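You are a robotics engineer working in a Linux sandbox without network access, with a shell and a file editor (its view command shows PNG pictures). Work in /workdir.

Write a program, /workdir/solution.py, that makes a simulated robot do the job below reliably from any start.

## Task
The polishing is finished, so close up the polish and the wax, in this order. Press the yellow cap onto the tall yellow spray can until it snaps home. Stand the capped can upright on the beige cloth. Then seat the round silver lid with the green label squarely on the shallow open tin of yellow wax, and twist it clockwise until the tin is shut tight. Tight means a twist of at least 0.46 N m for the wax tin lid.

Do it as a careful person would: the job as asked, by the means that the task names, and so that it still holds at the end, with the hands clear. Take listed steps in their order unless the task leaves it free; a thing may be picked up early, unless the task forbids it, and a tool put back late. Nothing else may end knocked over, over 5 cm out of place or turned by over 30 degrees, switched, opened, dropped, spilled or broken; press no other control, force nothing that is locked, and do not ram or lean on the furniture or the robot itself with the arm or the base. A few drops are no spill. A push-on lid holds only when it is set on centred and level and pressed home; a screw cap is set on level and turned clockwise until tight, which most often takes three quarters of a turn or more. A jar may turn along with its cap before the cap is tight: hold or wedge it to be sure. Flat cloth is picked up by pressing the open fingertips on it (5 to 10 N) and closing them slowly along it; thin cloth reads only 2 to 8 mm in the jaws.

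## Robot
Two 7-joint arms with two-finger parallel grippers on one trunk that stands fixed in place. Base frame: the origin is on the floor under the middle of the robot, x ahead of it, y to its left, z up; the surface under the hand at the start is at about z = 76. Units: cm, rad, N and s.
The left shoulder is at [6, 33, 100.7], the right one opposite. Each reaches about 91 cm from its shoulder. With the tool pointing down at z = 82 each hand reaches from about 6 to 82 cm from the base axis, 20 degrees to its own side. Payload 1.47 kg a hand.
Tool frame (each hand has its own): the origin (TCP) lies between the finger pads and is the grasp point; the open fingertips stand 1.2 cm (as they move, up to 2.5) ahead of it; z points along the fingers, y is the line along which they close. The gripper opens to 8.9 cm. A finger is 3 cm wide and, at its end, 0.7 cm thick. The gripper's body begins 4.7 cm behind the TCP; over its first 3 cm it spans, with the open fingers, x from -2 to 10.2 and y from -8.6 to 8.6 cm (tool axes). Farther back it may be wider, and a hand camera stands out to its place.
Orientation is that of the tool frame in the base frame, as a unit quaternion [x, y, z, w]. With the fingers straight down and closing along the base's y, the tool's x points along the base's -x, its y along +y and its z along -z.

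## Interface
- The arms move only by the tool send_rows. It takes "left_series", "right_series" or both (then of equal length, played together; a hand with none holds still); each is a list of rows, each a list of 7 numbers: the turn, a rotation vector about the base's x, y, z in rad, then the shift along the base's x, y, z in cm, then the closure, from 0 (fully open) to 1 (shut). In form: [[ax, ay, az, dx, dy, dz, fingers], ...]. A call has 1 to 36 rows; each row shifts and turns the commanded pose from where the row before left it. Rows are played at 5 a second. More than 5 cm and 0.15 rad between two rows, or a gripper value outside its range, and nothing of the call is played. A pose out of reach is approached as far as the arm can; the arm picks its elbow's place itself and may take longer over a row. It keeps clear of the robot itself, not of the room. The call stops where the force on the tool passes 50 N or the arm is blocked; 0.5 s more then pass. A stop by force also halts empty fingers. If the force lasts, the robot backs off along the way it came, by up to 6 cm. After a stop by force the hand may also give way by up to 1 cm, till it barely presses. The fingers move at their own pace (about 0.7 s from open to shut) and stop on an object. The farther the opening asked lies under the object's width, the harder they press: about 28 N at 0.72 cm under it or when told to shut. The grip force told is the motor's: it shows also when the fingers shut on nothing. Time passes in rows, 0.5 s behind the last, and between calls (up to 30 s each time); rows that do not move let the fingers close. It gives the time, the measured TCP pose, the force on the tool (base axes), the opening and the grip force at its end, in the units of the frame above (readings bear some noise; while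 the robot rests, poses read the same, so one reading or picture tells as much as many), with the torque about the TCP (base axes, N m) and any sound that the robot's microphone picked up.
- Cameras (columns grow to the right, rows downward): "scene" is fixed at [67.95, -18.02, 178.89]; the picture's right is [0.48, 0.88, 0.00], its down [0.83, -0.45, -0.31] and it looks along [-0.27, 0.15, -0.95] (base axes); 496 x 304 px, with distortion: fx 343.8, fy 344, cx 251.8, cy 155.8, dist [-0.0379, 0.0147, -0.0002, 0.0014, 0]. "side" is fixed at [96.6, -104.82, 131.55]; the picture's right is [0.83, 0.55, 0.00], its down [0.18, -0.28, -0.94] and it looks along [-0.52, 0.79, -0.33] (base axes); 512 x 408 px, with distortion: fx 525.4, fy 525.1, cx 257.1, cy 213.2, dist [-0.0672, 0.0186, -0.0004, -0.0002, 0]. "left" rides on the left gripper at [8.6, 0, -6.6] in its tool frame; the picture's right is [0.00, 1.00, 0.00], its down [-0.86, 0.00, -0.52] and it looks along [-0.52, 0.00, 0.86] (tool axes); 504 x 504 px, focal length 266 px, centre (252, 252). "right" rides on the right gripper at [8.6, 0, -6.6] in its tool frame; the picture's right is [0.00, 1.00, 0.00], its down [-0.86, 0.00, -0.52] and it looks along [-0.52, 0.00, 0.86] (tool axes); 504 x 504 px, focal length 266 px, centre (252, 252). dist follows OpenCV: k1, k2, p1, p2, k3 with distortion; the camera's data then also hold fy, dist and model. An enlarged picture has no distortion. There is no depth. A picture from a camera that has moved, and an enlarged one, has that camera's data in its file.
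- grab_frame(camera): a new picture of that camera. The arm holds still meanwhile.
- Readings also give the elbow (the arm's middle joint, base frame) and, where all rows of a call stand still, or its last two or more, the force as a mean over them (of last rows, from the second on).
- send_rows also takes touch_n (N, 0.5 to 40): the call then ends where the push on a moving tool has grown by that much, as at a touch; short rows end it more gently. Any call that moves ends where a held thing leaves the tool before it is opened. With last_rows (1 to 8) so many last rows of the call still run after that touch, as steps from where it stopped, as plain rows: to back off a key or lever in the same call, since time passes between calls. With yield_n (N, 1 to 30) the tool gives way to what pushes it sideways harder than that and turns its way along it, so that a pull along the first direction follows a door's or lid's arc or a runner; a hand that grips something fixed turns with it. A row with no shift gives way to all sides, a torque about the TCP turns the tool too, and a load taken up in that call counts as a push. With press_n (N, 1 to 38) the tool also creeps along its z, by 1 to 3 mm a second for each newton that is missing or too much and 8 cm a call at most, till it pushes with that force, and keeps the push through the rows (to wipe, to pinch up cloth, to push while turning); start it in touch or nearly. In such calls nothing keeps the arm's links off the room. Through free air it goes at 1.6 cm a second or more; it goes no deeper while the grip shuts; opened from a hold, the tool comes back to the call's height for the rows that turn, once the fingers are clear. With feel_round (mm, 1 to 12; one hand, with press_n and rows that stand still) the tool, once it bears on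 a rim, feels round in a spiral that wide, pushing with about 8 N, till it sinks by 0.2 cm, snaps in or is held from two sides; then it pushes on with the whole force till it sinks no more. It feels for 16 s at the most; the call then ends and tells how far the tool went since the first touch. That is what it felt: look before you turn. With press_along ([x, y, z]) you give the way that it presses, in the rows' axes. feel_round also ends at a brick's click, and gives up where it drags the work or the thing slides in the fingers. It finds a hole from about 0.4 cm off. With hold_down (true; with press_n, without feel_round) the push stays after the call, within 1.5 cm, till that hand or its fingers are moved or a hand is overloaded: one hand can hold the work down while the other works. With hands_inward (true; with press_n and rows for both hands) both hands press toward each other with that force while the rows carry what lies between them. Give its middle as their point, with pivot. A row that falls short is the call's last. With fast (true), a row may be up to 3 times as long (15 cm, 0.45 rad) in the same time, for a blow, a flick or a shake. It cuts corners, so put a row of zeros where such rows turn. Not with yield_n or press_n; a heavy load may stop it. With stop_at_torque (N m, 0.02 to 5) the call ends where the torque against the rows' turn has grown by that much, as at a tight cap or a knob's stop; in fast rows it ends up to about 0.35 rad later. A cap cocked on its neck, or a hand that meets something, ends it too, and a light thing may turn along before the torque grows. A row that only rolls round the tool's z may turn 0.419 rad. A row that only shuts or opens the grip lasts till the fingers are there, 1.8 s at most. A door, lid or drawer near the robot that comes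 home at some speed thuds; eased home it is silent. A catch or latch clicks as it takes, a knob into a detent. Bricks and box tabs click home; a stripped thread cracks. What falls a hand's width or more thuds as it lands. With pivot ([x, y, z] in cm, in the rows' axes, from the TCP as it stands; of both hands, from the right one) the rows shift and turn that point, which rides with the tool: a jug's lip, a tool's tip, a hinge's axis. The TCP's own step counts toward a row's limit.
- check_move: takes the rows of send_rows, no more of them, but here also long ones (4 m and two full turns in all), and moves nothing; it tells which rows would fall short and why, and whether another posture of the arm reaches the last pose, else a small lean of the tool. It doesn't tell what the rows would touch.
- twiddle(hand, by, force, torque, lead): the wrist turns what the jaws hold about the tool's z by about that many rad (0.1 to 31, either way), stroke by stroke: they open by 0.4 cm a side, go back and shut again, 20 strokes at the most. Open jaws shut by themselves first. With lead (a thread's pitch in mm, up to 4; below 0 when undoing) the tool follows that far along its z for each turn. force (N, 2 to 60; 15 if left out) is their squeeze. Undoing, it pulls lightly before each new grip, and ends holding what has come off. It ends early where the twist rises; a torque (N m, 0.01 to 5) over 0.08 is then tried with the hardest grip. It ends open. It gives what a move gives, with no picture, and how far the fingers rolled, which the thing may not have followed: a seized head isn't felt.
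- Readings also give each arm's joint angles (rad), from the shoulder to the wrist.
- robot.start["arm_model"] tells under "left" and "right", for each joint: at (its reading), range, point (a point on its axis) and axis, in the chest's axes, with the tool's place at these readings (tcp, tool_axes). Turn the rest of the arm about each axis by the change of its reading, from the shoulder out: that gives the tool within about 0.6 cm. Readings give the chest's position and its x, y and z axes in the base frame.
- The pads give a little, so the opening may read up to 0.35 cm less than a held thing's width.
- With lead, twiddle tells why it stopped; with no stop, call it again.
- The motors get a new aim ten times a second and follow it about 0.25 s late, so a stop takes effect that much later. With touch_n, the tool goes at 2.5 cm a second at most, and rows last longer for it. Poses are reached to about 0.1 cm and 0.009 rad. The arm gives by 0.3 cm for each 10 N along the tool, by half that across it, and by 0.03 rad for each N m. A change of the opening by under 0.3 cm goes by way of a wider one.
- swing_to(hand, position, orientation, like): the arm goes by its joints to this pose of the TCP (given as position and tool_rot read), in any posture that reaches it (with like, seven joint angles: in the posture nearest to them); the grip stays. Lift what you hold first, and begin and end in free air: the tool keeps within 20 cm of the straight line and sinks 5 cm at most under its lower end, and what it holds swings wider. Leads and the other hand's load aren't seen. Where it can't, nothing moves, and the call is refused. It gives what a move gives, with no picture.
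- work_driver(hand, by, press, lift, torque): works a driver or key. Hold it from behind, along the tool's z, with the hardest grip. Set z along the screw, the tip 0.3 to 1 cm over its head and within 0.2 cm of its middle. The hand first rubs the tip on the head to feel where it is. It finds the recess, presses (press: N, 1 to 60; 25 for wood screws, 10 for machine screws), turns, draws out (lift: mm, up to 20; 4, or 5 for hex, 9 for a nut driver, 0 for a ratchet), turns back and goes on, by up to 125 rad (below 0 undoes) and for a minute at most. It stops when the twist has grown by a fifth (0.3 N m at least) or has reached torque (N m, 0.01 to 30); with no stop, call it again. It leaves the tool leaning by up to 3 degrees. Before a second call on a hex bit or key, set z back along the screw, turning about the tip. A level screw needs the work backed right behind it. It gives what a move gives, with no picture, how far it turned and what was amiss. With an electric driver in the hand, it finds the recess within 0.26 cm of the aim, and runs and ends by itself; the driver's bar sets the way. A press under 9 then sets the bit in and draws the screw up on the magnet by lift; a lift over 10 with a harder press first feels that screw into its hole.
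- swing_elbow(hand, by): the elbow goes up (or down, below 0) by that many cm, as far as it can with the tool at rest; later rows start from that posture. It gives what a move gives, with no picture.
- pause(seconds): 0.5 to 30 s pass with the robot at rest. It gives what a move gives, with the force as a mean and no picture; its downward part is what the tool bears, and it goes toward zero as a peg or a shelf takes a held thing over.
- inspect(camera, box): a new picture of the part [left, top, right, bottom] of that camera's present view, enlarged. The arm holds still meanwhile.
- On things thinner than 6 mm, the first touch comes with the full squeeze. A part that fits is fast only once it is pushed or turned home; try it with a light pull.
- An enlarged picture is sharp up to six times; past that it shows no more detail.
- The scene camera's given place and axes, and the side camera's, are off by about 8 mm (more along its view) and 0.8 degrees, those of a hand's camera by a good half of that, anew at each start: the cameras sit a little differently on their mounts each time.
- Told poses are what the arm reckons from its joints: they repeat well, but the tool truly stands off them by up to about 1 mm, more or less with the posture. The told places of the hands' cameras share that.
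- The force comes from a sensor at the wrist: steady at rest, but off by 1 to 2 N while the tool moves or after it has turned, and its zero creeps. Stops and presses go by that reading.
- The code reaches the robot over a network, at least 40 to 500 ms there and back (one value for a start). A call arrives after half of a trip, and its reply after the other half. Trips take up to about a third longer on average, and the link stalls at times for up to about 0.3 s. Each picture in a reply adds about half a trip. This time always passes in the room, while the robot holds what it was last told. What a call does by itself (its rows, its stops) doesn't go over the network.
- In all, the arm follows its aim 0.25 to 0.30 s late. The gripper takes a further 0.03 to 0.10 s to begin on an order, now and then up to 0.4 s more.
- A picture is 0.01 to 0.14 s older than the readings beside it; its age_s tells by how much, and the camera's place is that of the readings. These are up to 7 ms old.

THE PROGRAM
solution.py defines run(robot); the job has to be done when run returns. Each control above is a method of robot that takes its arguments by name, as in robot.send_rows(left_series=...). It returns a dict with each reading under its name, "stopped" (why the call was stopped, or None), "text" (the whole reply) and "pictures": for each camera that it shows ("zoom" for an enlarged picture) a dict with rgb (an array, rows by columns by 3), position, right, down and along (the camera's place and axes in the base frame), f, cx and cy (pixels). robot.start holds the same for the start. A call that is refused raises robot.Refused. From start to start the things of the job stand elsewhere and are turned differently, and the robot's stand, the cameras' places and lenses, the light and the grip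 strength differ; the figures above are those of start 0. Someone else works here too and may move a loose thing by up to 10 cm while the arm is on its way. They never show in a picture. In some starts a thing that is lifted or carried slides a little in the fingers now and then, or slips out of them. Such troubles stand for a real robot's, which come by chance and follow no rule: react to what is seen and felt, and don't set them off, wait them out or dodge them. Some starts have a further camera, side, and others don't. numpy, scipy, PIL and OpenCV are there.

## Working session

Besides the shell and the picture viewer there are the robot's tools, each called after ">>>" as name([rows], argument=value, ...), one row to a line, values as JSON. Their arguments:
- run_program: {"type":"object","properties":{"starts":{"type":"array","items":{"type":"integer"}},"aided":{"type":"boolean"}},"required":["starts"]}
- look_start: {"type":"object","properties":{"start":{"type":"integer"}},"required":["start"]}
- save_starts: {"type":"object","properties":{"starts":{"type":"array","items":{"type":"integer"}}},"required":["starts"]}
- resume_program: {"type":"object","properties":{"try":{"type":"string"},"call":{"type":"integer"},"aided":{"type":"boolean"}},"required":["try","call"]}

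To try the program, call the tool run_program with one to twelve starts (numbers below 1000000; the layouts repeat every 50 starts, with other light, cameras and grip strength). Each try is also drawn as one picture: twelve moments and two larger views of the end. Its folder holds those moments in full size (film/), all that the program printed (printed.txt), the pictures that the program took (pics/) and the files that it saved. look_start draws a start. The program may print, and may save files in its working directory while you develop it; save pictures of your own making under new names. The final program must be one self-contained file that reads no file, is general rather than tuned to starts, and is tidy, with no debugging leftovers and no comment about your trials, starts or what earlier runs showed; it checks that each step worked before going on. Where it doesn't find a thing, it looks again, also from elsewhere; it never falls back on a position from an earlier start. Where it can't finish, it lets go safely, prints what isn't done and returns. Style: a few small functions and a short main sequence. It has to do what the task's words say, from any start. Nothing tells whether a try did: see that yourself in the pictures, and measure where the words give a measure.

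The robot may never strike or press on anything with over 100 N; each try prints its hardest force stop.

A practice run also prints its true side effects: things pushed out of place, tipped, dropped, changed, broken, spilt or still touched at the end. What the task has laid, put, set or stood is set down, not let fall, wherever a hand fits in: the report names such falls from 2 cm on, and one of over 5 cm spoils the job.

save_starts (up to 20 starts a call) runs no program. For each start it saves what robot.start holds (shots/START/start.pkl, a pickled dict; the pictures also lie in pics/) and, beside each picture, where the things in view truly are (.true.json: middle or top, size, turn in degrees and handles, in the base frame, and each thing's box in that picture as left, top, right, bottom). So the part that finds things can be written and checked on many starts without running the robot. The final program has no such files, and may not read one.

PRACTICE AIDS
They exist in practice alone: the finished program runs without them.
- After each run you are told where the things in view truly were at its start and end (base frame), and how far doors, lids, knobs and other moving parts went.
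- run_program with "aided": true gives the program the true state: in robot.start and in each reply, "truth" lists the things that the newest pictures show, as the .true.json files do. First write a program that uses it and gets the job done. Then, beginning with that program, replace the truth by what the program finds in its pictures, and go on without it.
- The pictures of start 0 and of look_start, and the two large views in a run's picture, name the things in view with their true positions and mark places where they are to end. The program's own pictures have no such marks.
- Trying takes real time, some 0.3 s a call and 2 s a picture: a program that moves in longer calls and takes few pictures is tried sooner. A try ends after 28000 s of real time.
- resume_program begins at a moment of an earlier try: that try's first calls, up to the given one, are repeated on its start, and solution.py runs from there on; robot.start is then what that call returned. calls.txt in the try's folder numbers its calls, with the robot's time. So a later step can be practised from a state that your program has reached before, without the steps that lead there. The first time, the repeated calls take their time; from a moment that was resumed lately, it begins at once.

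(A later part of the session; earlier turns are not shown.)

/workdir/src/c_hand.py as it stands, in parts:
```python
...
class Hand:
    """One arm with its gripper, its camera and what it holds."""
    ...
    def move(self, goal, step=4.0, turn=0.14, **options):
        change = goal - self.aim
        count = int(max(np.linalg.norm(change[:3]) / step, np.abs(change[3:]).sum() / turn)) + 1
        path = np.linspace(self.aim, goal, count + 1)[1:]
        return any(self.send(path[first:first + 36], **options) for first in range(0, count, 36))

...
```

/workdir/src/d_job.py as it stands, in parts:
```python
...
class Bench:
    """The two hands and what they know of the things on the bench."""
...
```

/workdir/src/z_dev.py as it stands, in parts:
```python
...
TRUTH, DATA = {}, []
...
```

View /workdir/runs/044_start42/film.png

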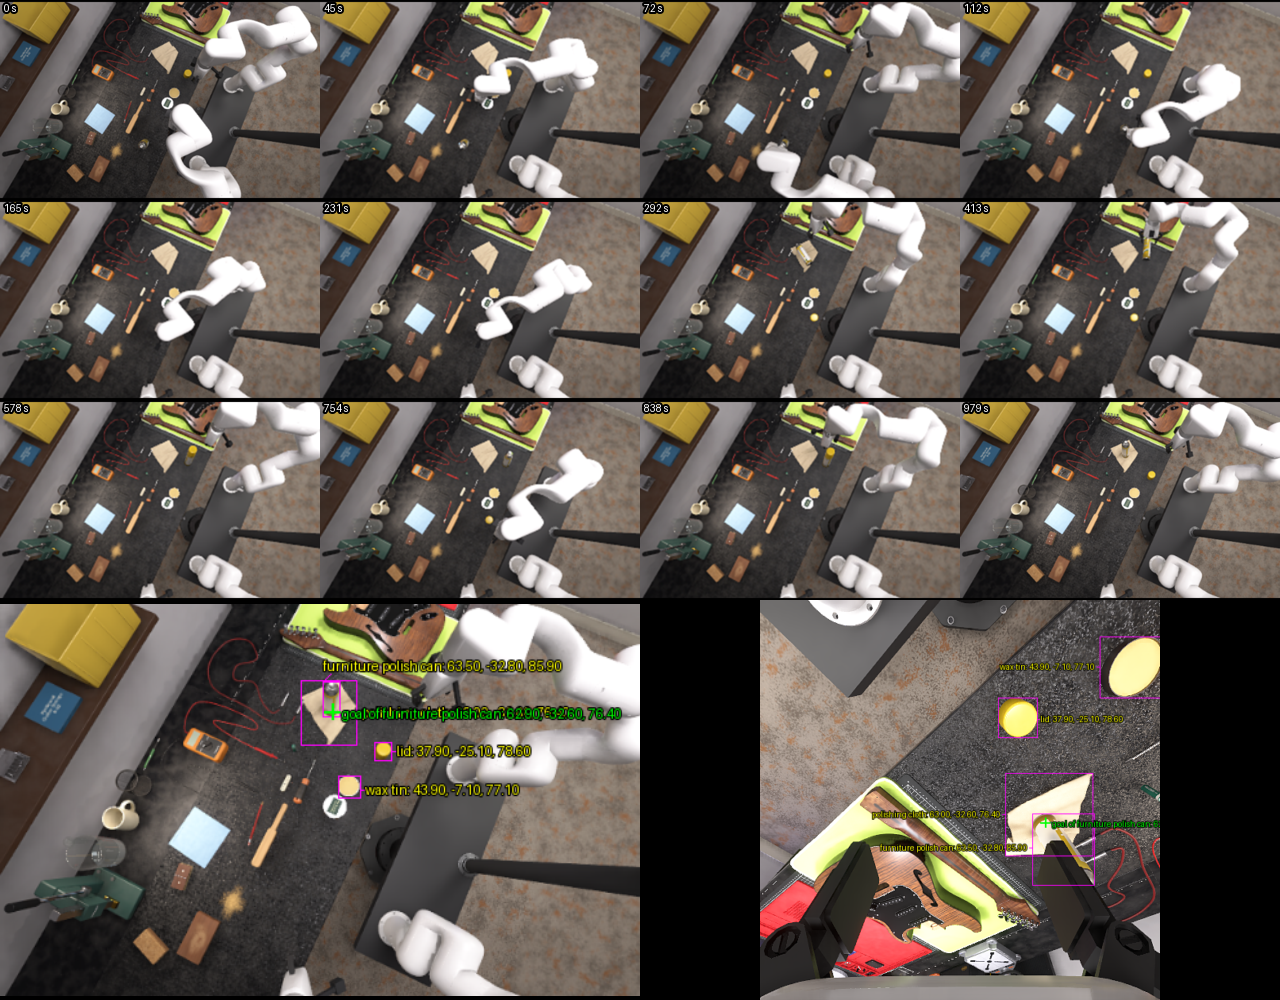

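View /workdir/runs/044_start43/film.png

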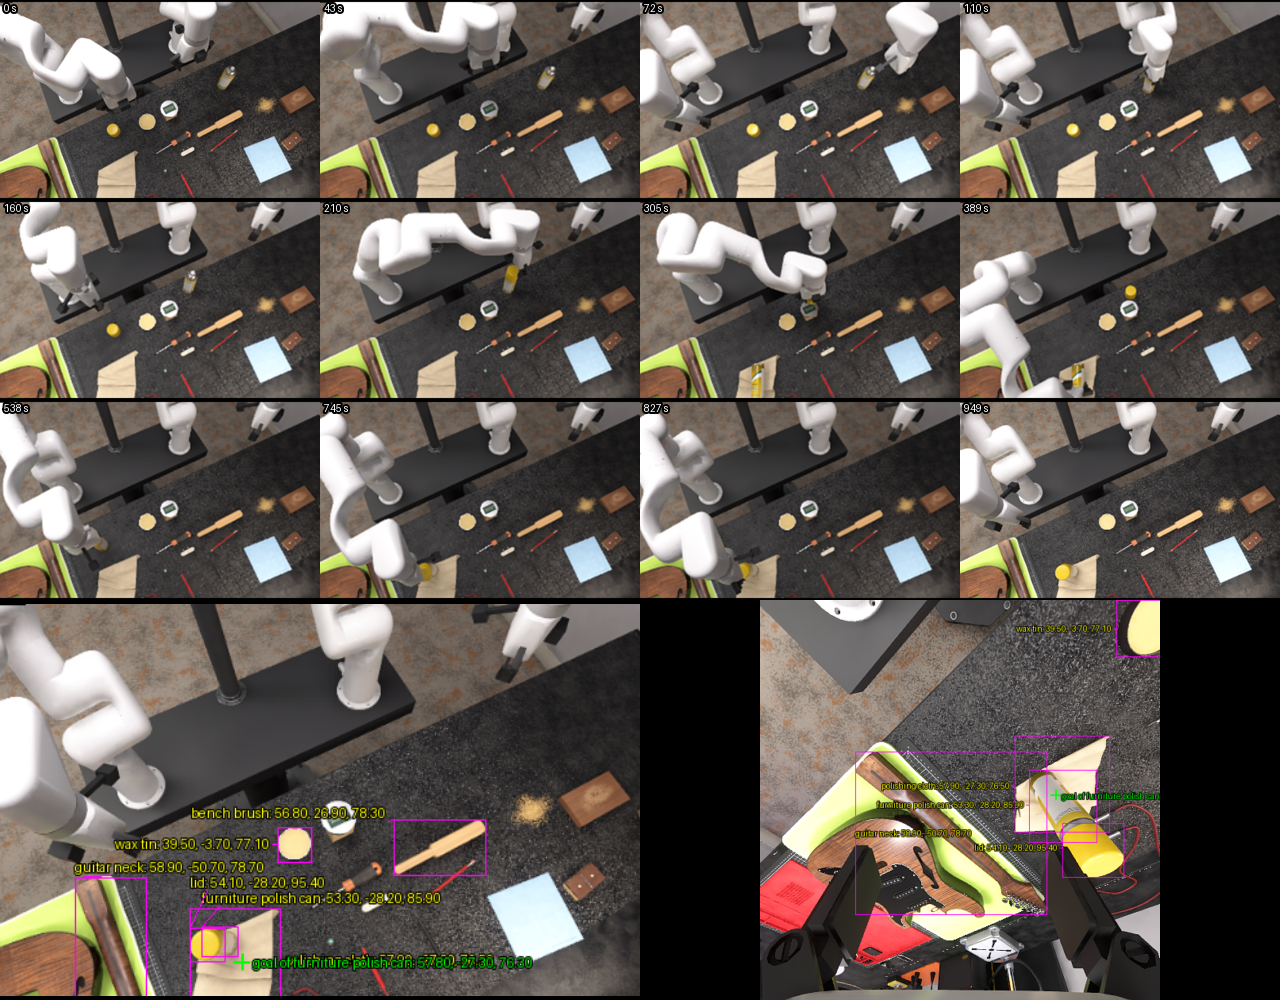

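```bash
cd /workdir && cat src/z_dev.py; cat tools/build.sh tools/s.sh tools/l.sh tools/r.sh; cat exp/pop.py
```

```text
# ======================= development harness
import pickle, traceback, functools
np.set_printoptions(suppress=True, precision=2, linewidth=200)
NAMES = {'spray can': 'furniture polish can', 'capped can': 'furniture polish can', 'yellow cap': 'lid', 'wax tin': 'wax tin', 'tin lid': 'wax tin lid', 'cloth': 'polishing cloth'}
TRUTH, DATA = {}, []
class Spy:
    def __init__(s, robot): s.r, s.start, s.Refused, s.t = robot, robot.start, robot.Refused, 0
    def __getattr__(s, name):
        def call(**kw):
            rep = getattr(s.r, name)(**kw)
            TRUTH.update({o['name']: o for o in rep.get('truth') or []})
            if name in ('send_rows', 'swing_to', 'pause', 'swing_elbow'):
                extra = [l[:170].split('; the commanded')[0] for l in rep['text'].split('\n') if not l.startswith(('left_', 'right_', 'chest', 'time_s', 'left joints', 'right joints', 'stops so far'))]
                for n in ('right', 'left'):
                    if n + '_series' in kw or kw.get('hand') == n:
                        a = (Rotation.from_quat(rep[n + '_tool_rot']) * DOWN.inv()).as_euler('ZYX')
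                        print('  ', n[0], rep['time_s'], np.r_[rep[n + '_position'], a], 'f', np.array(rep[n + '_contact_force']), 't', np.array(rep[n + '_wrist_torque']), 'w', rep[n + '_gripper_width'], rep[n + '_grasp_force'],
                              *[f'{k}={v}' for k, v in kw.items() if k.endswith(('_n', 'round'))], 'q', np.array(rep[n + '_joint angles']), *extra)
            return rep
        return call
def describe(t):
    if t is None or t.centre is None: return 'none'
    o = TRUTH.get(NAMES.get(t.name)); s = f"{t.name} {t.centre} tilt {np.degrees(np.arccos(np.clip(t.axis[2], -1, 1))):.1f}"
    if t.axis[2] < 0.99: s += f' {t.axis}'
    return s + (f" ERR {t.centre - o['centre']} true tilt {o.get('tilt')}" if o else '')
def traced(owner, name, show):
    f = owner[name] if isinstance(owner, dict) else getattr(owner, name)
    @functools.wraps(f)
    def g(*a, **k):
        try: r = f(*a, **k)
        except Setback:
            if name == 'check_grasp': print('#', name, show(None, *a))
            raise
        print('#', name, show(r, *a)); return r
    if isinstance(owner, dict): owner[name] = g
    else: setattr(owner, name, g)
LAST = [0]
_best = best
def best(rated):
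    r = _best(rated); LAST[0] = round(float(r[0]), 2); return r
_rate = rate
def rate(*a, **k):
    r = _rate(*a, **k); LAST[1:] = [round(float(r[0]), 2)]; return r
_view_of = Hand.view_of
def view_of(self, reply, camera):
    v = _view_of(self, reply, camera); picture = reply['pictures'][camera]
    if 'heard' in reply['text']: print('# PICTURE', re.findall('heard:.*', reply['text']))
    DATA.append(dict(tag=traceback.extract_stack()[-3].name, hand=self.name, pic=dict(picture, position=v.origin), pose=self.pose.copy(), width=self.width, mount=self.mount, truth=dict(TRUTH), held=self.held and (self.held.name, self.held.centre, self.held.axis)))
    return v
Hand.view_of = view_of
traced(Bench, 'examine', lambda r, b, t, g, *a: f'p{len(DATA) - 1} {r} {LAST} {describe(t if r else g)}')
traced(Bench, 'spot', lambda r, b, v, t: f'p{len(DATA) - 1} {r} {LAST} {describe(t)}')
traced(Bench, 'free_spot', lambda r, *a: r)
traced(Hand, 'check_grasp', lambda r, h, v: f'p{len(DATA) - 1} {LAST[0]} {h.grasp.ravel()[[0, 2, 3]]} {describe(h.held)}')
traced(globals(), 'move_fingertips', lambda r, *a: f"{r:.2f} " + (f"tin {TRUTH['wax tin']['yaw']} lid {TRUTH['wax tin lid']['yaw']}" if TRUTH else ''))
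traced(globals(), 'twist_once', lambda r, *a: f'{r:.2f}')
traced(globals(), 'find_cloth', lambda r, b: f'p{len(DATA) - 1} {LAST} {describe(b.cloth)}')
traced(globals(), 'survey', lambda r, b: f'{describe(b.cap)}; {describe(b.open_can)} mount {b.right.mount}')
_run = run
def run(robot):
    try: (globals().get('experiment') or _run)(Spy(robot))
    except Exception: print('# CRASH', traceback.format_exc())
    pickle.dump(DATA, open('data.pkl', 'wb'))
    print(' ' * 3000)
#!/bin/bash
# build.sh final | dev [extra files]
cd /workdir; m=$1; shift
if [ $m = final ]; then cat src/[a-e]_*.py > solution.py; else cat src/[a-e]_*.py src/z_dev.py "$@" > solution.py; fi
python3 -c "import solution" && wc -l solution.py
#!/bin/bash
# s.sh RUNNUMBER: one line a start
for d in runs/$1_start*; do echo -n "${d#runs/}: "; grep -E '^# (twist_once|CRASH)|^Setback|^Done|^Not done|heard: (pop|crack|thud)' $d/printed.txt | sed -e 's/.*heard:/heard/' -e 's/# twist_once //' -e 's/Setback: the /!/' | uniq -c | sed -e 's/^ *1 //' -e 's/^ *//' | tr '\n' ';' | cut -c1-${2:-400}; echo; done | grep -v '^$'
#!/bin/bash
# l.sh run [width]: numbered, without motion lines that carry no remark
grep -n '' runs/$1/printed.txt | sed -e 's/ q \[[^]]*\]//' -e 's/  */ /g' -e 's/\[ /[/g' -e 's/(.* hand): the force on the tool changed by as much as was asked/touch/' | grep -v ':\s*$' | grep -E -v '^[0-9]+: [lr] .* w [0-9.]+ [0-9.-]+( [a-z_]+=[0-9.]+)*$' | cut -c1-${2:-170}
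#!/bin/bash
# r.sh run from to [width]
grep -n '' runs/$1/printed.txt | sed -n "$2,$3p" | sed -e 's/ q \[[^]]*\]//' -e 's/  */ /g' -e 's/\[ /[/g' -e 's/(.* hand): the force on the tool changed by as much as was asked/touch/' | cut -c1-${4:-170}
def experiment(robot):
    bench = Bench(robot); h = bench.right
    Hand.listen = lambda s, r: r
    for z in (95.0, 95.0, 93.43, 93.43):
        print('# grip', z)
        h.to_height(z, 0.5); h.jaws(1); h.to_height(z + 3.5, 1.5); robot.pause(seconds=0.5)
        h.to_height(z + 0.6, 1.5); h.to_height(z - 0.3, 0.15, touch_n=4); h.jaws(0)
```

```bash
cd /workdir && bash tools/build.sh dev
```

```text
1157 solution.py
```

>>> run_program(starts=[42,43], aided=true)

```text
start 42: the program ran to its end; ended at 535 s after 306 calls; force stops 0; side effects: none; picture: runs/045_start42/film.png
truly, at the start (base frame, cm): furniture polish can middle [47.4, 35.3, 85.7], turned 34.0 degrees; polishing cloth middle [61.6, -32.0, 76.8], its own corners [[55.5, -19.0, 76.1], [63.4, -34.1, 76.1], [65.8, -44.9, 76.1], [75.4, -30.9, 76.1]], 70% lying open; wax tin middle [43.9, -7.1, 77.1], turned 88.0 degrees; wax tin lid middle [45.0, 3.0, 83.5], turned -90.0 degrees; lid middle [41.0, -25.0, 78.6], turned -90.0 degrees; maple test block middle [45.0, 3.0, 79.5], turned -90.0 degrees; cross screwdriver middle [59.5, -3.0, 77.5], turned -86.0 degrees
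truly, at the end (base frame, cm): furniture polish can middle [62.5, -32.2, 85.9], turned 27.0 degrees; polishing cloth middle [61.6, -32.0, 76.6], its own corners [[55.6, -18.9, 76.1], [63.1, -34.2, 76.0], [65.9, -44.9, 76.1], [75.4, -30.9, 76.1]], 70% lying open; wax tin middle [44.5, -6.9, 77.1], turned 69.0 degrees; lid middle [62.4, -32.0, 95.1], turned -90.0 degrees; wax tin lid middle [44.5, -6.9, 78.1], turned 45.0 degrees
truly, parts that move: second tuning key turns from 0 (shut) to 360 (open) degrees: 0 at the start, 0 to 0 on the way, 0 at the end; third tuning key turns from 0 (shut) to 360 (open) degrees: 0 at the start, 0 to 0 on the way, 0 at the end; fourth tuning key turns from 0 (shut) to 360 (open) degrees: -0 at the start, -0 to -0 on the way, -0 at the end; fifth tuning key turns from 0 (shut) to 360 (open) degrees: 0 at the start, 0 to 0 on the way, 0 at the end; first tuning key turns from 0 (shut) to 360 (open) degrees: 0 at the start, 0 to 0 on the way, 0 at the end

start 43: the program ran to its end; ended at 913 s after 504 calls; force stops 0; side effects: beige cloth was pushed out of place; picture: runs/045_start43/film.png
truly, at the start (base frame, cm): furniture polish can middle [39.1, 40.4, 85.7], turned -85.0 degrees; polishing cloth middle [56.6, -27.0, 76.8], its own corners [[50.5, -14.0, 76.1], [58.4, -29.1, 76.1], [60.8, -39.9, 76.1], [70.4, -25.9, 76.1]], 70% lying open; wax tin middle [39.5, -3.7, 77.1], turned -25.0 degrees; wax tin lid middle [40.0, 8.0, 83.5], turned -90.0 degrees; lid middle [36.0, -20.0, 78.6], turned -90.0 degrees; maple test block middle [40.0, 8.0, 79.5], turned -90.0 degrees; cross screwdriver middle [54.5, 2.0, 77.5], turned -86.0 degrees; penlight battery middle [64.0, -6.5, 78.5], turned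 -90.0 degrees; bench brush middle [56.8, 26.9, 78.3], turned -90.0 degrees; spare pickup middle [60.5, 7.0, 76.8], turned -90.0 degrees
truly, at the end (base frame, cm): furniture polish can middle [57.0, -25.5, 85.7], turned -73.0 degrees; polishing cloth middle [62.8, -30.5, 77.7], its own corners [[65.7, -18.7, 76.1], [64.5, -35.6, 76.0], [64.3, -43.1, 76.1], [74.2, -29.3, 76.1]], 53% lying open; wax tin middle [39.5, -3.7, 77.1], turned -25.0 degrees; lid middle [57.0, -25.5, 95.0], turned -78.0 degrees; guitar neck middle [58.9, -50.7, 78.7], turned -90.0 degrees; bench brush middle [56.8, 26.9, 78.3], turned -90.0 degrees
truly, parts that move: first tuning key turns from 0 (shut) to 360 (open) degrees: 0 at the start, 0 to 0 on the way, 0 at the end; second tuning key turns from 0 (shut) to 360 (open) degrees: 0 at the start, 0 to 0 on the way, 0 at the end; third tuning key turns from 0 (shut) to 360 (open) degrees: 0 at the start, 0 to 0 on the way, 0 at the end; fourth tuning key turns from 0 (shut) to 360 (open) degrees: -0 at the start, -0 to -0 on the way, -0 at the end; fifth tuning key turns from 0 (shut) to 360 (open) degrees: 0 at the start, 0 to 0 on the way, 0 at the end
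```

```bash
cd /workdir && bash tools/s.sh 045 700; bash tools/l.sh 045_start43 200 | head -120
```

```text
045_start42: 2 0.07;0.06;0.30;0.72;Done.;
045_start43: !capped can slid in the fingers;heard pop;7 !cloth is nowhere to be seen;Not done: stand can on cloth, tighten the lid;
13:# examine p9 True [0.98, 0.99] wax tin [39.53 -3.74 77.1 ] tilt 0.0 ERR [0.03 -0.04 0. ] true tilt 0
20:# examine p14 True [0.67, 0.67] tin lid [40.02 7.95 83.49] tilt 0.0 ERR [0.02 -0.05 -0.01] true tilt 0
21:# survey yellow cap [35.8 -19.87 78.6 ] tilt 0.0 ERR [-0.2 0.13 0. ] true tilt 0; spray can [38.98 41.16 85.75] tilt 0.0 ERR [-0.12 0.76 0.05] true tilt 0 mount [-0.08 -0.3 0.09 -0.01 -0. -0.01]
29:# examine p19 True [0.74, 0.74] spray can [39.18 40.38 85.75] tilt 0.0 ERR [0.08 -0.02 0.05] true tilt 0
34:# spot p20 True [0.74, 0.72] spray can [39.17 40.37 85.75] tilt 0.0 ERR [0.07 -0.03 0.05] true tilt 0
38:# free_spot [33. 23.]
41:# check_grasp p21 0.83 [-0.03 5.62 0. ] spray can [32.99 22.95 89.19] tilt 0.1 ERR [-0.01 -0.05 -0.01] true tilt 0
43: l 111.3 [32.94 22.96 91.37 1.57 0. 0. ] f [-0.3 0.1 -2.6] t [-0.01 -0.05 0. ] w 5.68 28.1 touch_n=5 stopped in row 14 touch
52:# examine p26 True [0.66, 0.67] spray can [32.87 22.97 85.75] tilt 0.0 ERR [-0.03 -0.03 0.05] true tilt 0
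59:# examine p31 True [0.8, 0.86] yellow cap [36.01 -20.03 78.6 ] tilt 0.0 ERR [0.01 -0.03 0. ] true tilt 0
65:# spot p32 True [0.8, 0.85] yellow cap [36.01 -20.03 78.6 ] tilt 0.0 ERR [0.01 -0.03 0. ] true tilt 0
71:# check_grasp p33 0.92 [-0.02 0.13 0. ] yellow cap [30.88 1.47 92.36] tilt 0.5 ERR [-0.02 -0.03 -0.04] true tilt 1
74:# check_grasp p34 0.97 [-0.02 0.13 0. ] yellow cap [32.93 22.89 102.32] tilt 0.5 ERR [-0.07 -0.01 -0.08] true tilt 1
75:# spot p34 True [0.97, 0.43] spray can [32.91 22.93 85.75] tilt 0.0 ERR [0.01 -0.07 0.05] true tilt 0
77: r 202.7 [32.87 22.98 95.16 -1.57 0. 0. ] f [-0.5 -0.3 0.6] t [0.03 -0.01 0. ] w 5.68 28.1 touch_n=4 stopped in row 27 touch
80:# spot p35 True [0.97, 0.48] capped can [32.91 22.91 86.8 ] tilt 0.0 ERR [0.01 -0.09 1.1 ] true tilt 0
83: r 216.5 [32.99 21.8 100.19 -1.57 -0.05 0. ] f [-0.2 -0.1 0.8] t [-0.02 -0.02 0.01] w 0.0 22.4 touch_n=3 stopped in row 21 touch
84: r 220.9 [33.02 21.93 99.98 -1.57 -0.02 0.01] f [-1.7 -3.5 27. ] t [0.15 0.02 0.02] w 0.0 21.9 press_n=27 heard: snap
92:# examine p40 True [0.66, 0.65] capped can [32.85 22.97 86.8 ] tilt 0.0 ERR [-0.05 -0.03 1.1 ] true tilt 0
95:# find_cloth p41 [1.0, 0.26] cloth [58. -28.5 76.3] tilt 0.0 ERR [1.4 -1.5 -0.5] true tilt None
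99:# spot p42 True [1.0, 0.47] capped can [32.87 23. 86.8 ] tilt 0.0 ERR [-0.03 -0. 1.1 ] true tilt 0
105:# check_grasp p43 0.87 [-0.01 6.67 -0. ] capped can [30.34 4.17 90.25] tilt 0.1 ERR [0.04 -0.03 0.95] true tilt 0
107:# check_grasp p44 1.02 [-0.01 6.67 -0. ] capped can [37.98 -15.36 90.25] tilt 0.1 ERR [-0.02 0.04 1.05] true tilt 0
109:# check_grasp p45 0.52 [0.73 10.11 -0.06] capped can [57.7 -27.6 87.03] tilt 3.9 ERR [0.2 -0.6 0.93] true tilt 9
110:Setback: the capped can slid in the fingers
111:# free_spot [43. -28.]
112: r 288.0 [57.98 -28.45 100.22 -1.57 -0. -0. ] f [0.1 -0.7 0. ] t [0.1 0. -0.01] w 5.64 25.6 heard: pop
119:# check_grasp p48 0.85 [0.23 1.93 -0.06] yellow cap [37.81 9.96 109.07] tilt 3.6 ERR [-0.19 0.06 0.07] true tilt 9
121:# check_grasp p49 0.8 [0.12 1.74 -0.16] yellow cap [37.93 -8.21 109.25] tilt 9.1 [0.15 -0.03 0.99] ERR [-0.07 -0.01 0.05] true tilt 12
122:# free_spot [35. -18.]
125:# check_grasp p50 0.77 [0.12 1.74 -0.16] yellow cap [34.97 -18.05 82.07] tilt 0.2 ERR [-0.03 0.05 0.07] true tilt 3
127: r 322.3 [35.08 -17.83 80.53 -1.57 -0.15 -0. ] f [-0.4 -0.2 0.7] t [0.03 -0.02 0. ] w 5.6 24.8 touch_n=5 stopped in row 13 touch
140:# examine p55 False [0.0, 0.01] spray can [57.14 -26.22 78.85] tilt 90.0 [-0.39 0.92 0. ] ERR [0.14 -0.72 -6.85] true tilt 0
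147:# examine p60 True [0.58, 0.61] spray can [56.96 -25.47 85.75] tilt 0.0 ERR [-0.04 0.03 0.05] true tilt 0
154:# examine p65 True [0.8, 0.87] yellow cap [35.06 -18. 78.6 ] tilt 0.0 ERR [-0.04 0. 0. ] true tilt 0
160:# spot p66 True [0.8, 0.84] yellow cap [35.06 -17.98 78.6 ] tilt 0.0 ERR [-0.04 0.02 0. ] true tilt 0
166:# check_grasp p67 0.81 [-0.04 0.14 0. ] yellow cap [57. -25.47 102.48] tilt 0.0 ERR [0. -0.07 -0.02] true tilt 1
167:# spot p67 True [0.81, 0.5] spray can [56.97 -25.48 85.75] tilt 0.0 ERR [-0.03 0.02 0.05] true tilt 0
169: r 438.3 [57.01 -25.43 95.18 -1.57 0. 0. ] f [-0.3 0.2 1. ] t [-0.05 0.01 0. ] w 5.6 27.9 touch_n=4 stopped in row 27 touch
172:# spot p68 True [0.81, 0.44] capped can [57.1 -25.02 86.8 ] tilt 3.5 ERR [0.1 0.48 1.1 ] true tilt 0
175: r 452.3 [57.14 -26.19 100.18 -1.57 -0.05 0. ] f [-0.1 0.1 0.7] t [-0.03 0.01 0. ] w 0.0 21.9 touch_n=3 stopped in row 22 touch
176: r 456.7 [57.48 -26.18 100.01 -1.57 -0.03 0.03] f [-3.3 0.4 26.6] t [0.37 0.06 0.03] w 0.0 21.8 press_n=27 heard: snap
184:# examine p73 True [0.6, 0.61] capped can [56.98 -25.45 86.8 ] tilt 0.0 ERR [-0.02 0.05 1.1 ] true tilt 0
200:Setback: the cloth is nowhere to be seen
210:# examine p89 True [0.63, 0.65] capped can [56.96 -25.45 86.8 ] tilt 0.0 ERR [-0.04 0.05 1.1 ] true tilt 0
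226:Setback: the cloth is nowhere to be seen
237:# examine p105 True [0.63, 0.64] capped can [56.98 -25.45 86.8 ] tilt 0.0 ERR [-0.02 0.05 1.1 ] true tilt 0
253:Setback: the cloth is nowhere to be seen
264:# examine p121 True [0.62, 0.64] capped can [56.96 -25.45 86.8 ] tilt 0.0 ERR [-0.04 0.05 1.1 ] true tilt 0
280:Setback: the cloth is nowhere to be seen
291:# examine p137 True [0.62, 0.62] capped can [56.98 -25.47 86.8 ] tilt 0.0 ERR [-0.02 0.03 1.1 ] true tilt 0
307:Setback: the cloth is nowhere to be seen
318:# examine p153 True [0.61, 0.65] capped can [56.97 -25.45 86.8 ] tilt 0.0 ERR [-0.03 0.05 1.1 ] true tilt 0
334:Setback: the cloth is nowhere to be seen
345:# examine p169 True [0.62, 0.65] capped can [56.99 -25.45 86.8 ] tilt 0.0 ERR [-0.01 0.05 1.1 ] true tilt 0
361:Setback: the cloth is nowhere to be seen
371:Not done: stand can on cloth, tighten the lid
```

```bash
cd /workdir && awk '$2>200 && $2<300' runs/044_start42/calls.txt | tr '\n' ';'; echo; echo; awk '$2>200 && $2<310' runs/044_start43/calls.txt | tr '\n' ';'
```

```text
112 200.5 s send_rows;113 200.5 s inspect;114 203.4 s send_rows;115 203.4 s inspect;116 206.1 s send_rows;117 206.1 s inspect;118 207.4 s send_rows;119 213.9 s swing_to;120 213.9 s grab_frame;121 215.5 s send_rows;122 218.9 s swing_to;123 221.9 s send_rows;124 221.9 s grab_frame;125 222.9 s send_rows;126 227.8 s send_rows;127 229.6 s send_rows;128 230.9 s send_rows;129 234.7 s send_rows;130 234.7 s grab_frame;131 240.1 s send_rows;132 240.2 s grab_frame;133 245.6 s send_rows;134 247.1 s send_rows;135 249.1 s swing_to;136 251.0 s swing_to;137 251.1 s grab_frame;138 253.2 s swing_to;139 253.3 s grab_frame;140 254.8 s swing_to;141 257.4 s swing_to;142 257.4 s grab_frame;143 262.5 s send_rows;144 265.0 s send_rows;145 265.1 s grab_frame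;146 266.9 s send_rows;147 272.6 s send_rows;148 273.6 s send_rows;149 276.4 s send_rows;150 277.1 s send_rows;151 278.7 s send_rows;152 280.9 s swing_to;153 281.6 s send_rows;154 282.4 s send_rows;155 285.4 s swing_to;156 285.4 s grab_frame;157 292.0 s swing_to;158 292.1 s inspect;159 294.7 s send_rows;160 294.8 s inspect;161 298.4 s send_rows;162 298.4 s inspect;

99 204.4 s send_rows;100 205.9 s send_rows;101 209.7 s send_rows;102 210.0 s grab_frame;103 211.8 s send_rows;104 213.4 s send_rows;105 218.3 s send_rows;106 222.8 s send_rows;107 226.2 s send_rows;108 227.6 s send_rows;109 230.1 s swing_to;110 230.4 s grab_frame;111 231.9 s swing_to;112 232.2 s inspect;113 235.2 s send_rows;114 235.6 s inspect;115 238.9 s send_rows;116 239.2 s inspect;117 242.2 s send_rows;118 242.6 s inspect;119 244.2 s send_rows;120 251.1 s swing_to;121 251.4 s grab_frame;122 253.3 s send_rows;123 257.3 s swing_to;124 260.5 s send_rows;125 260.8 s grab_frame;126 262.1 s send_rows;127 267.3 s send_rows;128 269.3 s send_rows;129 270.8 s send_rows;130 274.8 s send_rows;131 275.1 s grab_frame;132 280.6 s send_rows;133 280.9 s grab_frame;134 286.7 s send_rows;135 288.3 s send_rows;136 290.6 s swing_to;137 292.0 s swing_to;138 292.2 s grab_frame;139 294.1 s swing_to;140 294.4 s grab_frame;141 296.3 s swing_to;142 299.2 s swing_to;143 299.5 s grab_frame;144 304.8 s send_rows;
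```

```bash
cd /workdir && bash tools/r.sh 045_start43 100 114 200; for r in 035 038 041; do bash tools/s.sh $r 300 | grep '!' | sed -e 's/[0-9]\.[0-9][0-9];//g'; done; grep -n "" runs/045_start43/calls.txt | sed -n '126,138p' | tr '\n' ';'
```

```text
100: r 260.0 [32.84 22.99 99.84 -1.57 -0. -0. ] f [0.9 0.2 -0.2] t [-0.03 0.13 0. ] w 8.88 0.1
101: r 265.3 [32.89 23.02 93.44 -1.57 -0. -0. ] f [-0.5 -0.3 0.2] t [0.05 -0.08 0. ] w 8.88 0.1 touch_n=4
102: r 267.3 [32.85 23.03 93.47 -1.57 -0. -0. ] f [-0.9 -0.4 0. ] t [0.05 -0.09 0. ] w 5.68 27.5
103: r 268.7 [32.89 23.03 96.88 -1.57 -0. -0. ] f [-0.1 -0.3 -3. ] t [0.04 -0.02 0. ] w 5.68 27.8
104: r 272.8 [30.35 4.21 96.92 -1.57 -0. -0. ] f [-0.5 -0.5 -3.3] t [0.08 -0.06 -0.01] w 5.68 27.9
105:# check_grasp p43 0.87 [-0.01 6.67 -0. ] capped can [30.34 4.17 90.25] tilt 0.1 ERR [0.04 -0.03 0.95] true tilt 0
106: r 278.9 [37.99 -15.32 96.92 -1.57 -0. -0. ] f [-0.5 -0.2 -3. ] t [0.03 -0.08 -0.01] w 5.68 28.4
107:# check_grasp p44 1.02 [-0.01 6.67 -0. ] capped can [37.98 -15.36 90.25] tilt 0.1 ERR [-0.02 0.04 1.05] true tilt 0
108: r 284.9 [57.93 -28.38 97.14 -1.57 0. -0.02] f [-3. 1. 2.6] t [0.22 0.48 -0.01] w 5.64 25.8
109:# check_grasp p45 0.52 [0.73 10.11 -0.06] capped can [57.7 -27.6 87.03] tilt 3.9 ERR [0.2 -0.6 0.93] true tilt 9
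110:Setback: the capped can slid in the fingers
111:# free_spot [43. -28.]
112: r 288.0 [57.98 -28.45 100.22 -1.57 -0. -0. ] f [0.1 -0.7 0. ] t [0.1 0. -0.01] w 5.64 25.6 heard: pop
113: r 289.5 [57.99 -28.38 106.43 -1.57 -0. -0. ] f [-0.5 -0.5 0.4] t [0.09 -0.07 0. ] w 5.64 25.9
114: r 291.6 [32.98 -34.04 110.01 -0.7 -0. -0. ] f [0.1 -0.6 -0.1] t [0.11 -0.03 0. ] w 5.64 25.8
035_start73: 2 !spray can slipped out of the fingers;2 !right arm fell short;Done.;
035_start80: heard thud stopped in row 10 (right hand): the held thing left the tool;!yellow cap slipped out of the fingers;Done.;
038_start101: !tin lid slid in the fingers;9 -!lid does not get tight;2 --5 -!lid does not get tight;2 -2 ---2 !lid does not get tight;5 ---!lid does not get tight;Done.;
038_start103: !spray can slipped out of the fingers;!yellow cap slipped out of the fingers;Done.;
038_start105: !spray can slipped out of the fingers;Done.;
038_start106: !tin lid slid in the fingers;Done.;
038_start84: !capped can slid in the fingers;Done.;
041_start107: 2 !spray can slipped out of the fingers;Done.;
041_start108: heard pop;!cap came off the can;heard thud stopped (right hand): the held thing left the tool;Done.;
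041_start110: !spray can slipped out of the fingers;!yellow cap slipped out of the fingers;!capped can slid in the fingers;Done.;
041_start112: !spray can slipped out of the fingers;Done.;
041_start118: !spray can slipped out of the fingers;heard thud;heard thud stopped in row 10 (right hand): the held thing left the tool;!yellow cap slipped out of the fingers;heard thud;!yellow cap slipped out of the fingers;Done.;
126:126 260.0 s send_rows;127:127 265.3 s send_rows;128:128 267.3 s send_rows;129:129 268.7 s send_rows;130:130 272.8 s send_rows;131:131 273.2 s grab_frame;132:132 278.9 s send_rows;133:133 279.2 s grab_frame;134:134 284.9 s send_rows;135:135 285.2 s grab_frame;136:136 288.0 s send_rows;137:137 289.5 s send_rows;138:138 291.6 s swing_to;
```

```bash
cd /workdir && for f in runs/0{35,38,41}_start*/printed.txt; do grep -B3 -E '^Setback: the (spray|capped) can sli' $f | sed -e 's/ q \[[^]]*\]//' -e 's/  */ /g' | cut -c1-190 | sed "s|^|${f:5:12} |" ; done | head -90
```

```text
035_start73/ # free_spot [37. 21.]
035_start73/  l 87.1 [46.08 39.47 94.79 1.57 0. 0. ] f [ 0.3 -0.2 -3.4] t [0.04 0.04 0. ] w 5.64 27.8
035_start73/  l 91.5 [37.04 21. 94.88 1.57 -0. -0.01] f [ 1.2 -0.6 1.6] t [-0.04 -0.28 -0.09] w 3.94 26.6
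035_start73/ Setback: the spray can slipped out of the fingers
035_start73/ --
035_start73/  r 136.4 [34.92 19.46 78.76 1.02 0.34 -0. ] f [-0.4 -0.5 1.3] t [-0.16 0.1 0.02] w 5.68 27.9
035_start73/ # free_spot [35. 22.]
035_start73/  r 138.9 [33.07 16.24 97.64 1.02 0.33 0. ] f [ 0.8 -1.8 1.5] t [ 0.26 0.09 -0.08] w 0.0 20.8 stopped in row 10 (right hand): the held thing left the tool
035_start73/ Setback: the spray can slipped out of the fingers
038_start103  l 93.1 [46.11 43.3 91.46 1.57 -0. 0. ] f [0.4 0. 0.1] t [ 0. 0.01 -0.01] w 5.69 28.0
038_start103 # free_spot [37. 21.]
038_start103  l 95.1 [46.13 43.33 94.92 1.57 0. -0. ] f [-1. 0.3 2.1] t [-0.05 0.02 -0.01] w 4.44 27.3
038_start103 Setback: the spray can slipped out of the fingers
038_start105 # free_spot [37. 21.]
038_start105  l 105.4 [43.7 41.31 94.69 1.57 0. -0. ] f [ 0.3 0.2 -3. ] t [-0.04 0.05 -0.01] w 5.66 27.4
038_start105  l 109.8 [37.99 23.72 94.76 1.57 0. 0. ] f [0. 0.3 0.1] t [-0.07 -0.01 0. ] w 0.0 22.1 stopped in row 18 (left hand): the held thing left the tool
038_start105 Setback: the spray can slipped out of the fingers
038_start84/ # check_grasp p45 1.05 [ 0.03 6.71 -0. ] capped can [ 53.61 -18.07 90.23] tilt 0.1 ERR [0.01 0.13 1.03] true tilt 0
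038_start84/  r 276.6 [ 68.49 -33.62 96.97 -1.57 -0. 0. ] f [ 0.1 -0.4 -2.8] t [ 0.06 0.01 -0.01] w 5.64 27.1
038_start84/ # check_grasp p46 0.83 [ 0.06 7.84 -0. ] capped can [ 68.56 -33.58 89.13] tilt 0.0 ERR [0.16 0.12 0.63] true tilt 0
038_start84/ Setback: the capped can slid in the fingers
041_start107 # free_spot [42. 18.]
041_start107  l 93.2 [47.55 41.43 94.82 1.57 0. 0. ] f [ 0. 0.2 -3.3] t [-0.03 0. -0.01] w 5.68 27.5
041_start107  l 97.4 [43.07 22.67 94.72 1.57 -0. 0. ] f [-0.3 -0.9 -0.1] t [ 0.08 -0.03 -0.02] w 0.0 20.3 stopped in row 18 (left hand): the held thing left the tool
041_start107 Setback: the spray can slipped out of the fingers
041_start107 --
041_start107  l 152.9 [40.91 22.66 78.77 1.14 -0.34 0. ] f [-0.1 -0.7 0. ] t [ 0.18 -0.06 -0.01] w 5.6 27.8
041_start107 # free_spot [42. 18.]
041_start107  l 155.4 [40.93 22.59 95.01 1.15 -0.35 -0.01] f [-0.4 -0.4 1. ] t [-0.02 0.01 -0.01] w 0.0 22.7 stopped in row 9 (left hand): the held thing left the tool
041_start107 Setback: the spray can slipped out of the fingers
041_start110  l 90.1 [55.32 21.9 91.42 1.57 0. 0. ] f [ 0.2 -0.2 -0.3] t [0.04 0. 0. ] w 5.63 28.3
041_start110 # free_spot [46. 15.]
041_start110  l 92.1 [55.35 21.95 94.99 1.57 0. -0. ] f [ 0.5 -0.3 2.1] t [ 0.06 -0.02 0. ] w 4.38 27.6
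041_start110 Setback: the spray can slipped out of the fingers
041_start110 --
041_start110  r 354.7 [45.93 14.96 96.96 -1.57 0. 0. ] f [-1.2 0.1 0.8] t [-0.09 0. -0.01] w 5.6 21.5
041_start110  r 358.6 [35.05 0.02 99.89 -1.57 -0. -0. ] f [-0.2 0.1 -3.5] t [-0.07 -0.02 0. ] w 5.6 27.5
041_start110 # check_grasp p59 0.48 [ 0.19 10. -0.03] capped can [35.03 0.17 89.89] tilt 1.4 ERR [-0.17 -1.03 0.99] true tilt 9
041_start110 Setback: the capped can slid in the fingers
041_start112  l 88.5 [37.41 25.67 91.38 1.57 -0. -0. ] f [ 0. -0.1 0.5] t [ 0.02 0. -0.01] w 5.7 26.1
041_start112 # free_spot [35. 22.]
041_start112  l 90.4 [37.46 25.65 94.87 1.57 0. 0. ] f [-1.2 0. 2.4] t [ 0.01 0.02 -0.02] w 4.54 25.5
041_start112 Setback: the spray can slipped out of the fingers
041_start118 # free_spot [42. 18.]
041_start118  l 88.6 [43.62 40.18 94.68 1.57 0. -0. ] f [ 0. -0.1 -0.6] t [ 0.02 0.02 -0.01] w 5.64 0.8
041_start118  l 91.7 [42.92 28.23 94.77 1.57 -0. 0. ] f [-0.1 -0.5 0. ] t [0.04 0. 0. ] w 0.0 22.6 stopped in row 13 (left hand): the held thing left the tool
041_start118 Setback: the spray can slipped out of the fingers
```

```bash
cd /workdir && cat > exp/guard.py <<'E'
def experiment(robot):
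    bench = Bench(robot); h = bench.right; h.closure = 1.0
    Hand.listen = lambda s, r: r
    a = h.aim.copy(); b = a.copy(); b[:2] = 57.9, -28.4
    for _ in range(1):
        print('# stop', h.move(b, 1.3, touch_n=2.0))
        robot.pause(seconds=0.5); robot.grab_frame(camera='right'); print(TRUTH['furniture polish can'])
        robot.pause(seconds=1.0)
E
bash tools/build.sh dev exp/guard.py
```

```text
1165 solution.py
```

>>> resume_program(try="045_start43", call=133, aided=true)

```text
start 43: the program ran to its end; ended at 286 s after 4 calls; force stops 0; side effects: polish/cap is still touched; picture: runs/046_start43/film.png
truly, at the start (base frame, cm): furniture polish can middle [39.1, 40.4, 85.7], turned -85.0 degrees; polishing cloth middle [56.6, -27.0, 76.8], its own corners [[50.5, -14.0, 76.1], [58.4, -29.1, 76.1], [60.8, -39.9, 76.1], [70.4, -25.9, 76.1]], 70% lying open; wax tin middle [39.5, -3.7, 77.1], turned -25.0 degrees; wax tin lid middle [40.0, 8.0, 83.5], turned -90.0 degrees; lid middle [36.0, -20.0, 78.6], turned -90.0 degrees; maple test block middle [40.0, 8.0, 79.5], turned -90.0 degrees; cross screwdriver middle [54.5, 2.0, 77.5], turned -86.0 degrees; penlight battery middle [64.0, -6.5, 78.5], turned -90.0 degrees; bench brush middle [56.8, 26.9, 78.3], turned -90.0 degrees; spare pickup middle [60.5, 7.0, 76.8], turned -90.0 degrees
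truly, at the end (base frame, cm): furniture polish can middle [41.1, -17.8, 85.8], turned -74.0 degrees; polishing cloth middle [56.6, -27.0, 76.8], its own corners [[50.5, -14.0, 76.1], [58.4, -29.1, 76.1], [60.8, -39.9, 76.1], [70.4, -25.9, 76.1]], 70% lying open; wax tin middle [39.5, -3.7, 77.1], turned -25.0 degrees; lid middle [41.0, -17.9, 95.0], turned -79.0 degrees; wax tin lid middle [40.0, 8.0, 83.5], turned -90.0 degrees; maple test block middle [40.0, 8.0, 79.5], turned -90.0 degrees; cross screwdriver middle [54.5, 2.0, 77.5], turned -86.0 degrees; penlight battery middle [64.0, -6.5, 78.5], turned -90.0 degrees; guitar end jack plug middle [70.0, -23.0, 76.7], turned 179.0 degrees; spare pickup middle [60.5, 7.0, 76.8], turned -90.0 degrees; amp end jack plug middle [77.0, -23.0, 76.7], turned 178.0 degrees; red test probe middle [72.5, -0.5, 76.5], turned -90.0 degrees; guitar neck middle [58.9, -50.7, 78.7], turned -90.0 degrees; bench brush middle [56.8, 26.9, 78.3], turned -90.0 degrees
```

```bash
cd /workdir && bash tools/r.sh 046_start43 1 12 260; sed -n '125,160p' runs/044_start42/calls.txt | tr '\n' ';'; ls runs/044_start42/pics | sed -n '80,130p' | grep png | tr '\n' ' '
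```

```text
1: r 281.9 [40.88 -17.22 97.1 -1.57 -0. -0. ] f [0.3 0. 0.2] t [0. -0.02 0. ] w 5.72 0.1 touch_n=2.0 stopped in row 4 touch
2:# stop True
3:{'name': 'furniture polish can', 'centre': [41.1, -17.8, 85.8], 'size': [5.7, 5.7, 19.5], 'yaw': -74.0, 'tilt': 1, 'foot_top_z': [76.0, 95.6]}
4: 
125 222.9 s send_rows;126 227.8 s send_rows;127 229.6 s send_rows;128 230.9 s send_rows;129 234.7 s send_rows;130 234.7 s grab_frame;131 240.1 s send_rows;132 240.2 s grab_frame;133 245.6 s send_rows;134 247.1 s send_rows;135 249.1 s swing_to;136 251.0 s swing_to;137 251.1 s grab_frame;138 253.2 s swing_to;139 253.3 s grab_frame;140 254.8 s swing_to;141 257.4 s swing_to;142 257.4 s grab_frame;143 262.5 s send_rows;144 265.0 s send_rows;145 265.1 s grab_frame;146 266.9 s send_rows;147 272.6 s send_rows;148 273.6 s send_rows;149 276.4 s send_rows;150 277.1 s send_rows;151 278.7 s send_rows;152 280.9 s swing_to;153 281.6 s send_rows;154 282.4 s send_rows;155 285.4 s swing_to;156 285.4 s grab_frame;157 292.0 s swing_to;158 292.1 s inspect;159 294.7 s send_rows;160 294.8 s inspect;124_right.png 134_right.png 136_zoom.png 138_zoom.png 140_zoom.png 142_zoom.png 146_right.png 151_right.png 158_right.png 160_right.png 166_left.png 168_left.png 171_right.png 175_right.png 187_right.png 190_zoom.png 192_zoom.png 194_zoom.png 196_zoom.png 199_right.png 202_zoom.png 204_zoom.png 206_zoom.png 208_zoom.png 215_right.png 227_right.png 
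```

```bash
cd /workdir && cat > tools/sheet.py <<'E'
import sys, glob, os
from PIL import Image, ImageDraw
run, lo, hi, out = sys.argv[1], int(sys.argv[2]), int(sys.argv[3]), sys.argv[4]
fs = [f for f in sorted(glob.glob(f'runs/{run}/pics/*.png'), key=lambda f: int(os.path.basename(f).split('_')[0])) if lo <= int(os.path.basename(f).split('_')[0]) <= hi and ('zoom' not in f or len(sys.argv) > 5)]
n = 6; s = 250
im = Image.new('RGB', (n * s, ((len(fs) + n - 1) // n) * s))
for i, f in enumerate(fs):
    p = Image.open(f).convert('RGB').resize((s, s)); ImageDraw.Draw(p).text((3, 3), os.path.basename(f), fill=(0, 255, 255))
    im.paste(p, (i % n * s, i // n * s))
im.save(out); print(len(fs))
E
python3 tools/sheet.py 044_start42 151 460 /tmp/a.png; awk '$1>160{printf "%s %s %s;", $1, $2, substr($4,1,2)}' runs/044_start42/calls.txt | cut -c1-5200
```

```text
34
161 298.4 se;162 298.4 in;163 301.1 se;164 301.1 in;165 302.4 se;166 307.3 sw;167 307.4 gr;168 313.6 sw;169 313.7 in;170 316.3 se;171 316.4 in;172 319.2 se;173 319.3 in;174 322.1 se;175 322.2 in;176 323.2 se;177 324.2 se;178 325.9 sw;179 333.7 se;180 335.8 se;181 335.9 gr;182 336.8 se;183 340.8 se;184 342.3 se;185 345.5 se;186 350.6 sw;187 351.4 se;188 353.5 sw;189 354.8 se;190 355.6 se;191 357.0 sw;192 357.1 gr;193 363.6 sw;194 363.7 gr;195 370.9 sw;196 371.0 in;197 373.6 se;198 373.7 in;199 376.6 se;200 376.6 in;201 380.0 se;202 380.1 in;203 381.3 se;204 385.8 sw;205 385.8 gr;206 392.8 sw;207 392.9 in;208 396.3 se;209 396.4 in;210 399.2 se;211 399.3 in;212 401.9 se;213 402.0 in;214 403.0 se;215 404.0 se;216 405.3 sw;217 413.1 se;218 415.2 se;219 415.3 gr;220 416.2 se;221 420.1 se;222 421.8 se;223 424.9 se;224 429.2 sw;225 430.0 se;226 430.8 se;227 432.6 sw;228 433.9 se;229 434.7 se;230 436.0 sw;231 436.1 gr;232 442.4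 sw;233 442.5 in;234 445.1 se;235 445.2 in;236 448.0 se;237 448.1 in;238 450.9 se;239 450.9 in;240 451.9 se;241 452.9 se;242 456.0 sw;243 463.8 se;244 466.0 se;245 466.0 gr;246 466.9 se;247 470.9 se;248 472.6 se;249 475.6 se;250 479.2 sw;251 480.0 se;252 481.9 sw;253 483.2 se;254 484.0 se;255 485.4 sw;256 485.5 gr;257 486.7 sw;258 486.8 in;259 489.4 se;260 489.5 in;261 492.4 se;262 492.5 in;263 495.1 se;264 495.2 in;265 496.4 se;266 500.6 sw;267 500.7 gr;268 501.9 sw;269 502.0 in;270 504.6 se;271 504.7 in;272 507.6 se;273 507.6 in;274 510.4 se;275 510.4 in;276 513.2 se;277 514.2 se;278 518.6 sw;279 526.4 se;280 528.7 se;281 528.8 gr;282 529.7 se;283 533.5 se;284 535.1 se;285 536.3 se;286 540.9 se;287 540.9 gr;288 542.9 se;289 547.3 se;290 547.4 gr;291 549.3 se;292 555.1 se;293 556.2 se;294 559.8 se;295 559.9 gr;296 561.2 se;297 562.8 se;298 567.4 se;299 571.6 se;300 574.7 se;301 575.9 se;302 578.1 sw;303 578.1 gr;304 579.6 sw;305 579.6 in;306 582.3 se;307 582.3 in;308 585.2 se;309 585.2 in;310 587.9 se;311 588.0 in;312 589.3 se;313 594.6 sw;314 594.6 gr;315 596.2 se;316 598.5 sw;317 601.5 se;318 601.5 gr;319 602.4 se;320 607.4 se;321 609.1 se;322 610.8 se;323 614.6 se;324 615.9 se;325 617.9 sw;326 619.1 sw;327 619.2 gr;328 620.7 sw;329 620.8 gr;330 623.1 sw;331 625.7 sw;332 625.7 gr;333 632.0 se;334 635.2 se;335 637.6 se;336 639.1 se;337 641.5 sw;338 642.9 se;339 643.7 se;340 645.0 sw;341 645.1 gr;342 651.7 sw;343 651.7 in;344 654.4 se;345 654.4 in;346 657.3 se;347 657.3 in;348 660.0 se;349 660.1 in;350 661.3 se;351 666.2 sw;352 666.2 gr;353 672.5 sw;354 672.5 in;355 675.3 se;356 675.4 in;357 678.2 se;358 678.3 in;359 681.0 se;360 681.0 in;361 682.2 se;362 686.8 sw;363 686.9 gr;364 693.9 sw;365 693.9 in;366 697.3 se;367 697.4 in;368 700.4 se;369 700.4 in;370 703.3 se;371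 703.4 in;372 704.4 se;373 705.4 se;374 707.7 sw;375 715.5 se;376 717.6 se;377 717.7 gr;378 718.6 se;379 722.6 se;380 724.2 se;381 727.3 se;382 731.9 sw;383 732.7 se;384 734.6 sw;385 736.0 se;386 736.8 se;387 738.3 sw;388 738.3 gr;389 739.6 sw;390 739.6 in;391 742.3 se;392 742.3 in;393 745.2 se;394 745.2 in;395 748.1 se;396 748.1 in;397 749.4 se;398 753.6 sw;399 753.7 gr;400 754.8 sw;401 754.9 in;402 757.5 se;403 757.6 in;404 760.6 se;405 760.6 in;406 763.4 se;407 763.5 in;408 766.1 se;409 767.1 se;410 771.2 sw;411 779.0 se;412 781.4 se;413 781.5 gr;414 782.3 se;415 786.1 se;416 787.8 se;417 789.0 se;418 793.4 se;419 793.4 gr;420 795.4 se;421 800.2 se;422 800.3 gr;423 802.0 se;424 807.9 se;425 809.1 se;426 812.6 se;427 812.7 gr;428 814.0 se;429 815.4 se;430 820.0 se;431 824.1 se;432 827.3 se;433 828.5 se;434 830.6 sw;435 830.7 gr;436 832.1 sw;437 832.1 in;438 834.8 se;439 834.9 in;440 837.7 se;441 837.8 in;442 840.4 se;443 840.5 in;444 841.8 se;445 847.2 sw;446 847.2 gr;447 848.8 se;448 851.1 sw;449 854.1 se;450 854.1 gr;451 855.0 se;452 860.0 se;453 861.7 se;454 862.9 se;455 866.5 se;456 866.5 gr;457 868.7 se;458 871.5 se;459 873.0 se;460 875.0 sw;461 876.2 sw;462 876.3 gr;463 877.8 sw;464 877.9 gr;465 880.2 sw;466 882.8 sw;467 882.9 gr;468 885.9 sw;469 886.0 gr;470 888.2 sw;471 888.2 gr;472 895.6 se;473 899.4 se;474 899.4 gr;475 901.2 se;476 903.8 se;477 905.0 se;478 907.9 se;479 908.7 se;480 910.2 se;481 912.3 sw;482 913.1 se;483 913.9 se;484 915.7 sw;485 915.8 gr;486 917.0 sw;487 917.0 in;488 919.7 se;489 919.8 in;490 922.6 se;491 922.7 in;492 925.4 se;493 925.4 in;494 926.7 se;495 931.6 sw;496 931.7 gr;497 933.0 sw;498 933.1 in;499 935.7 se;500 935.8 in;501 938.6 se;502 938.7 in;503 941.4 se;504 941.4 in;505 944.6 se;506 945.6 se;507 949.1 sw;508 956.9 se;509 959.2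 se;510 959.3 gr;511 960.2 se;512 964.0 se;513 965.7 se;514 967.1 se;515 968.3 se;516 970.6 se;517 971.4 se;518 973.4 sw;519 974.8 se;520 975.5 se;521 976.3 se;522 977.1 se;523 977.9 se;524 978.6 se;
```

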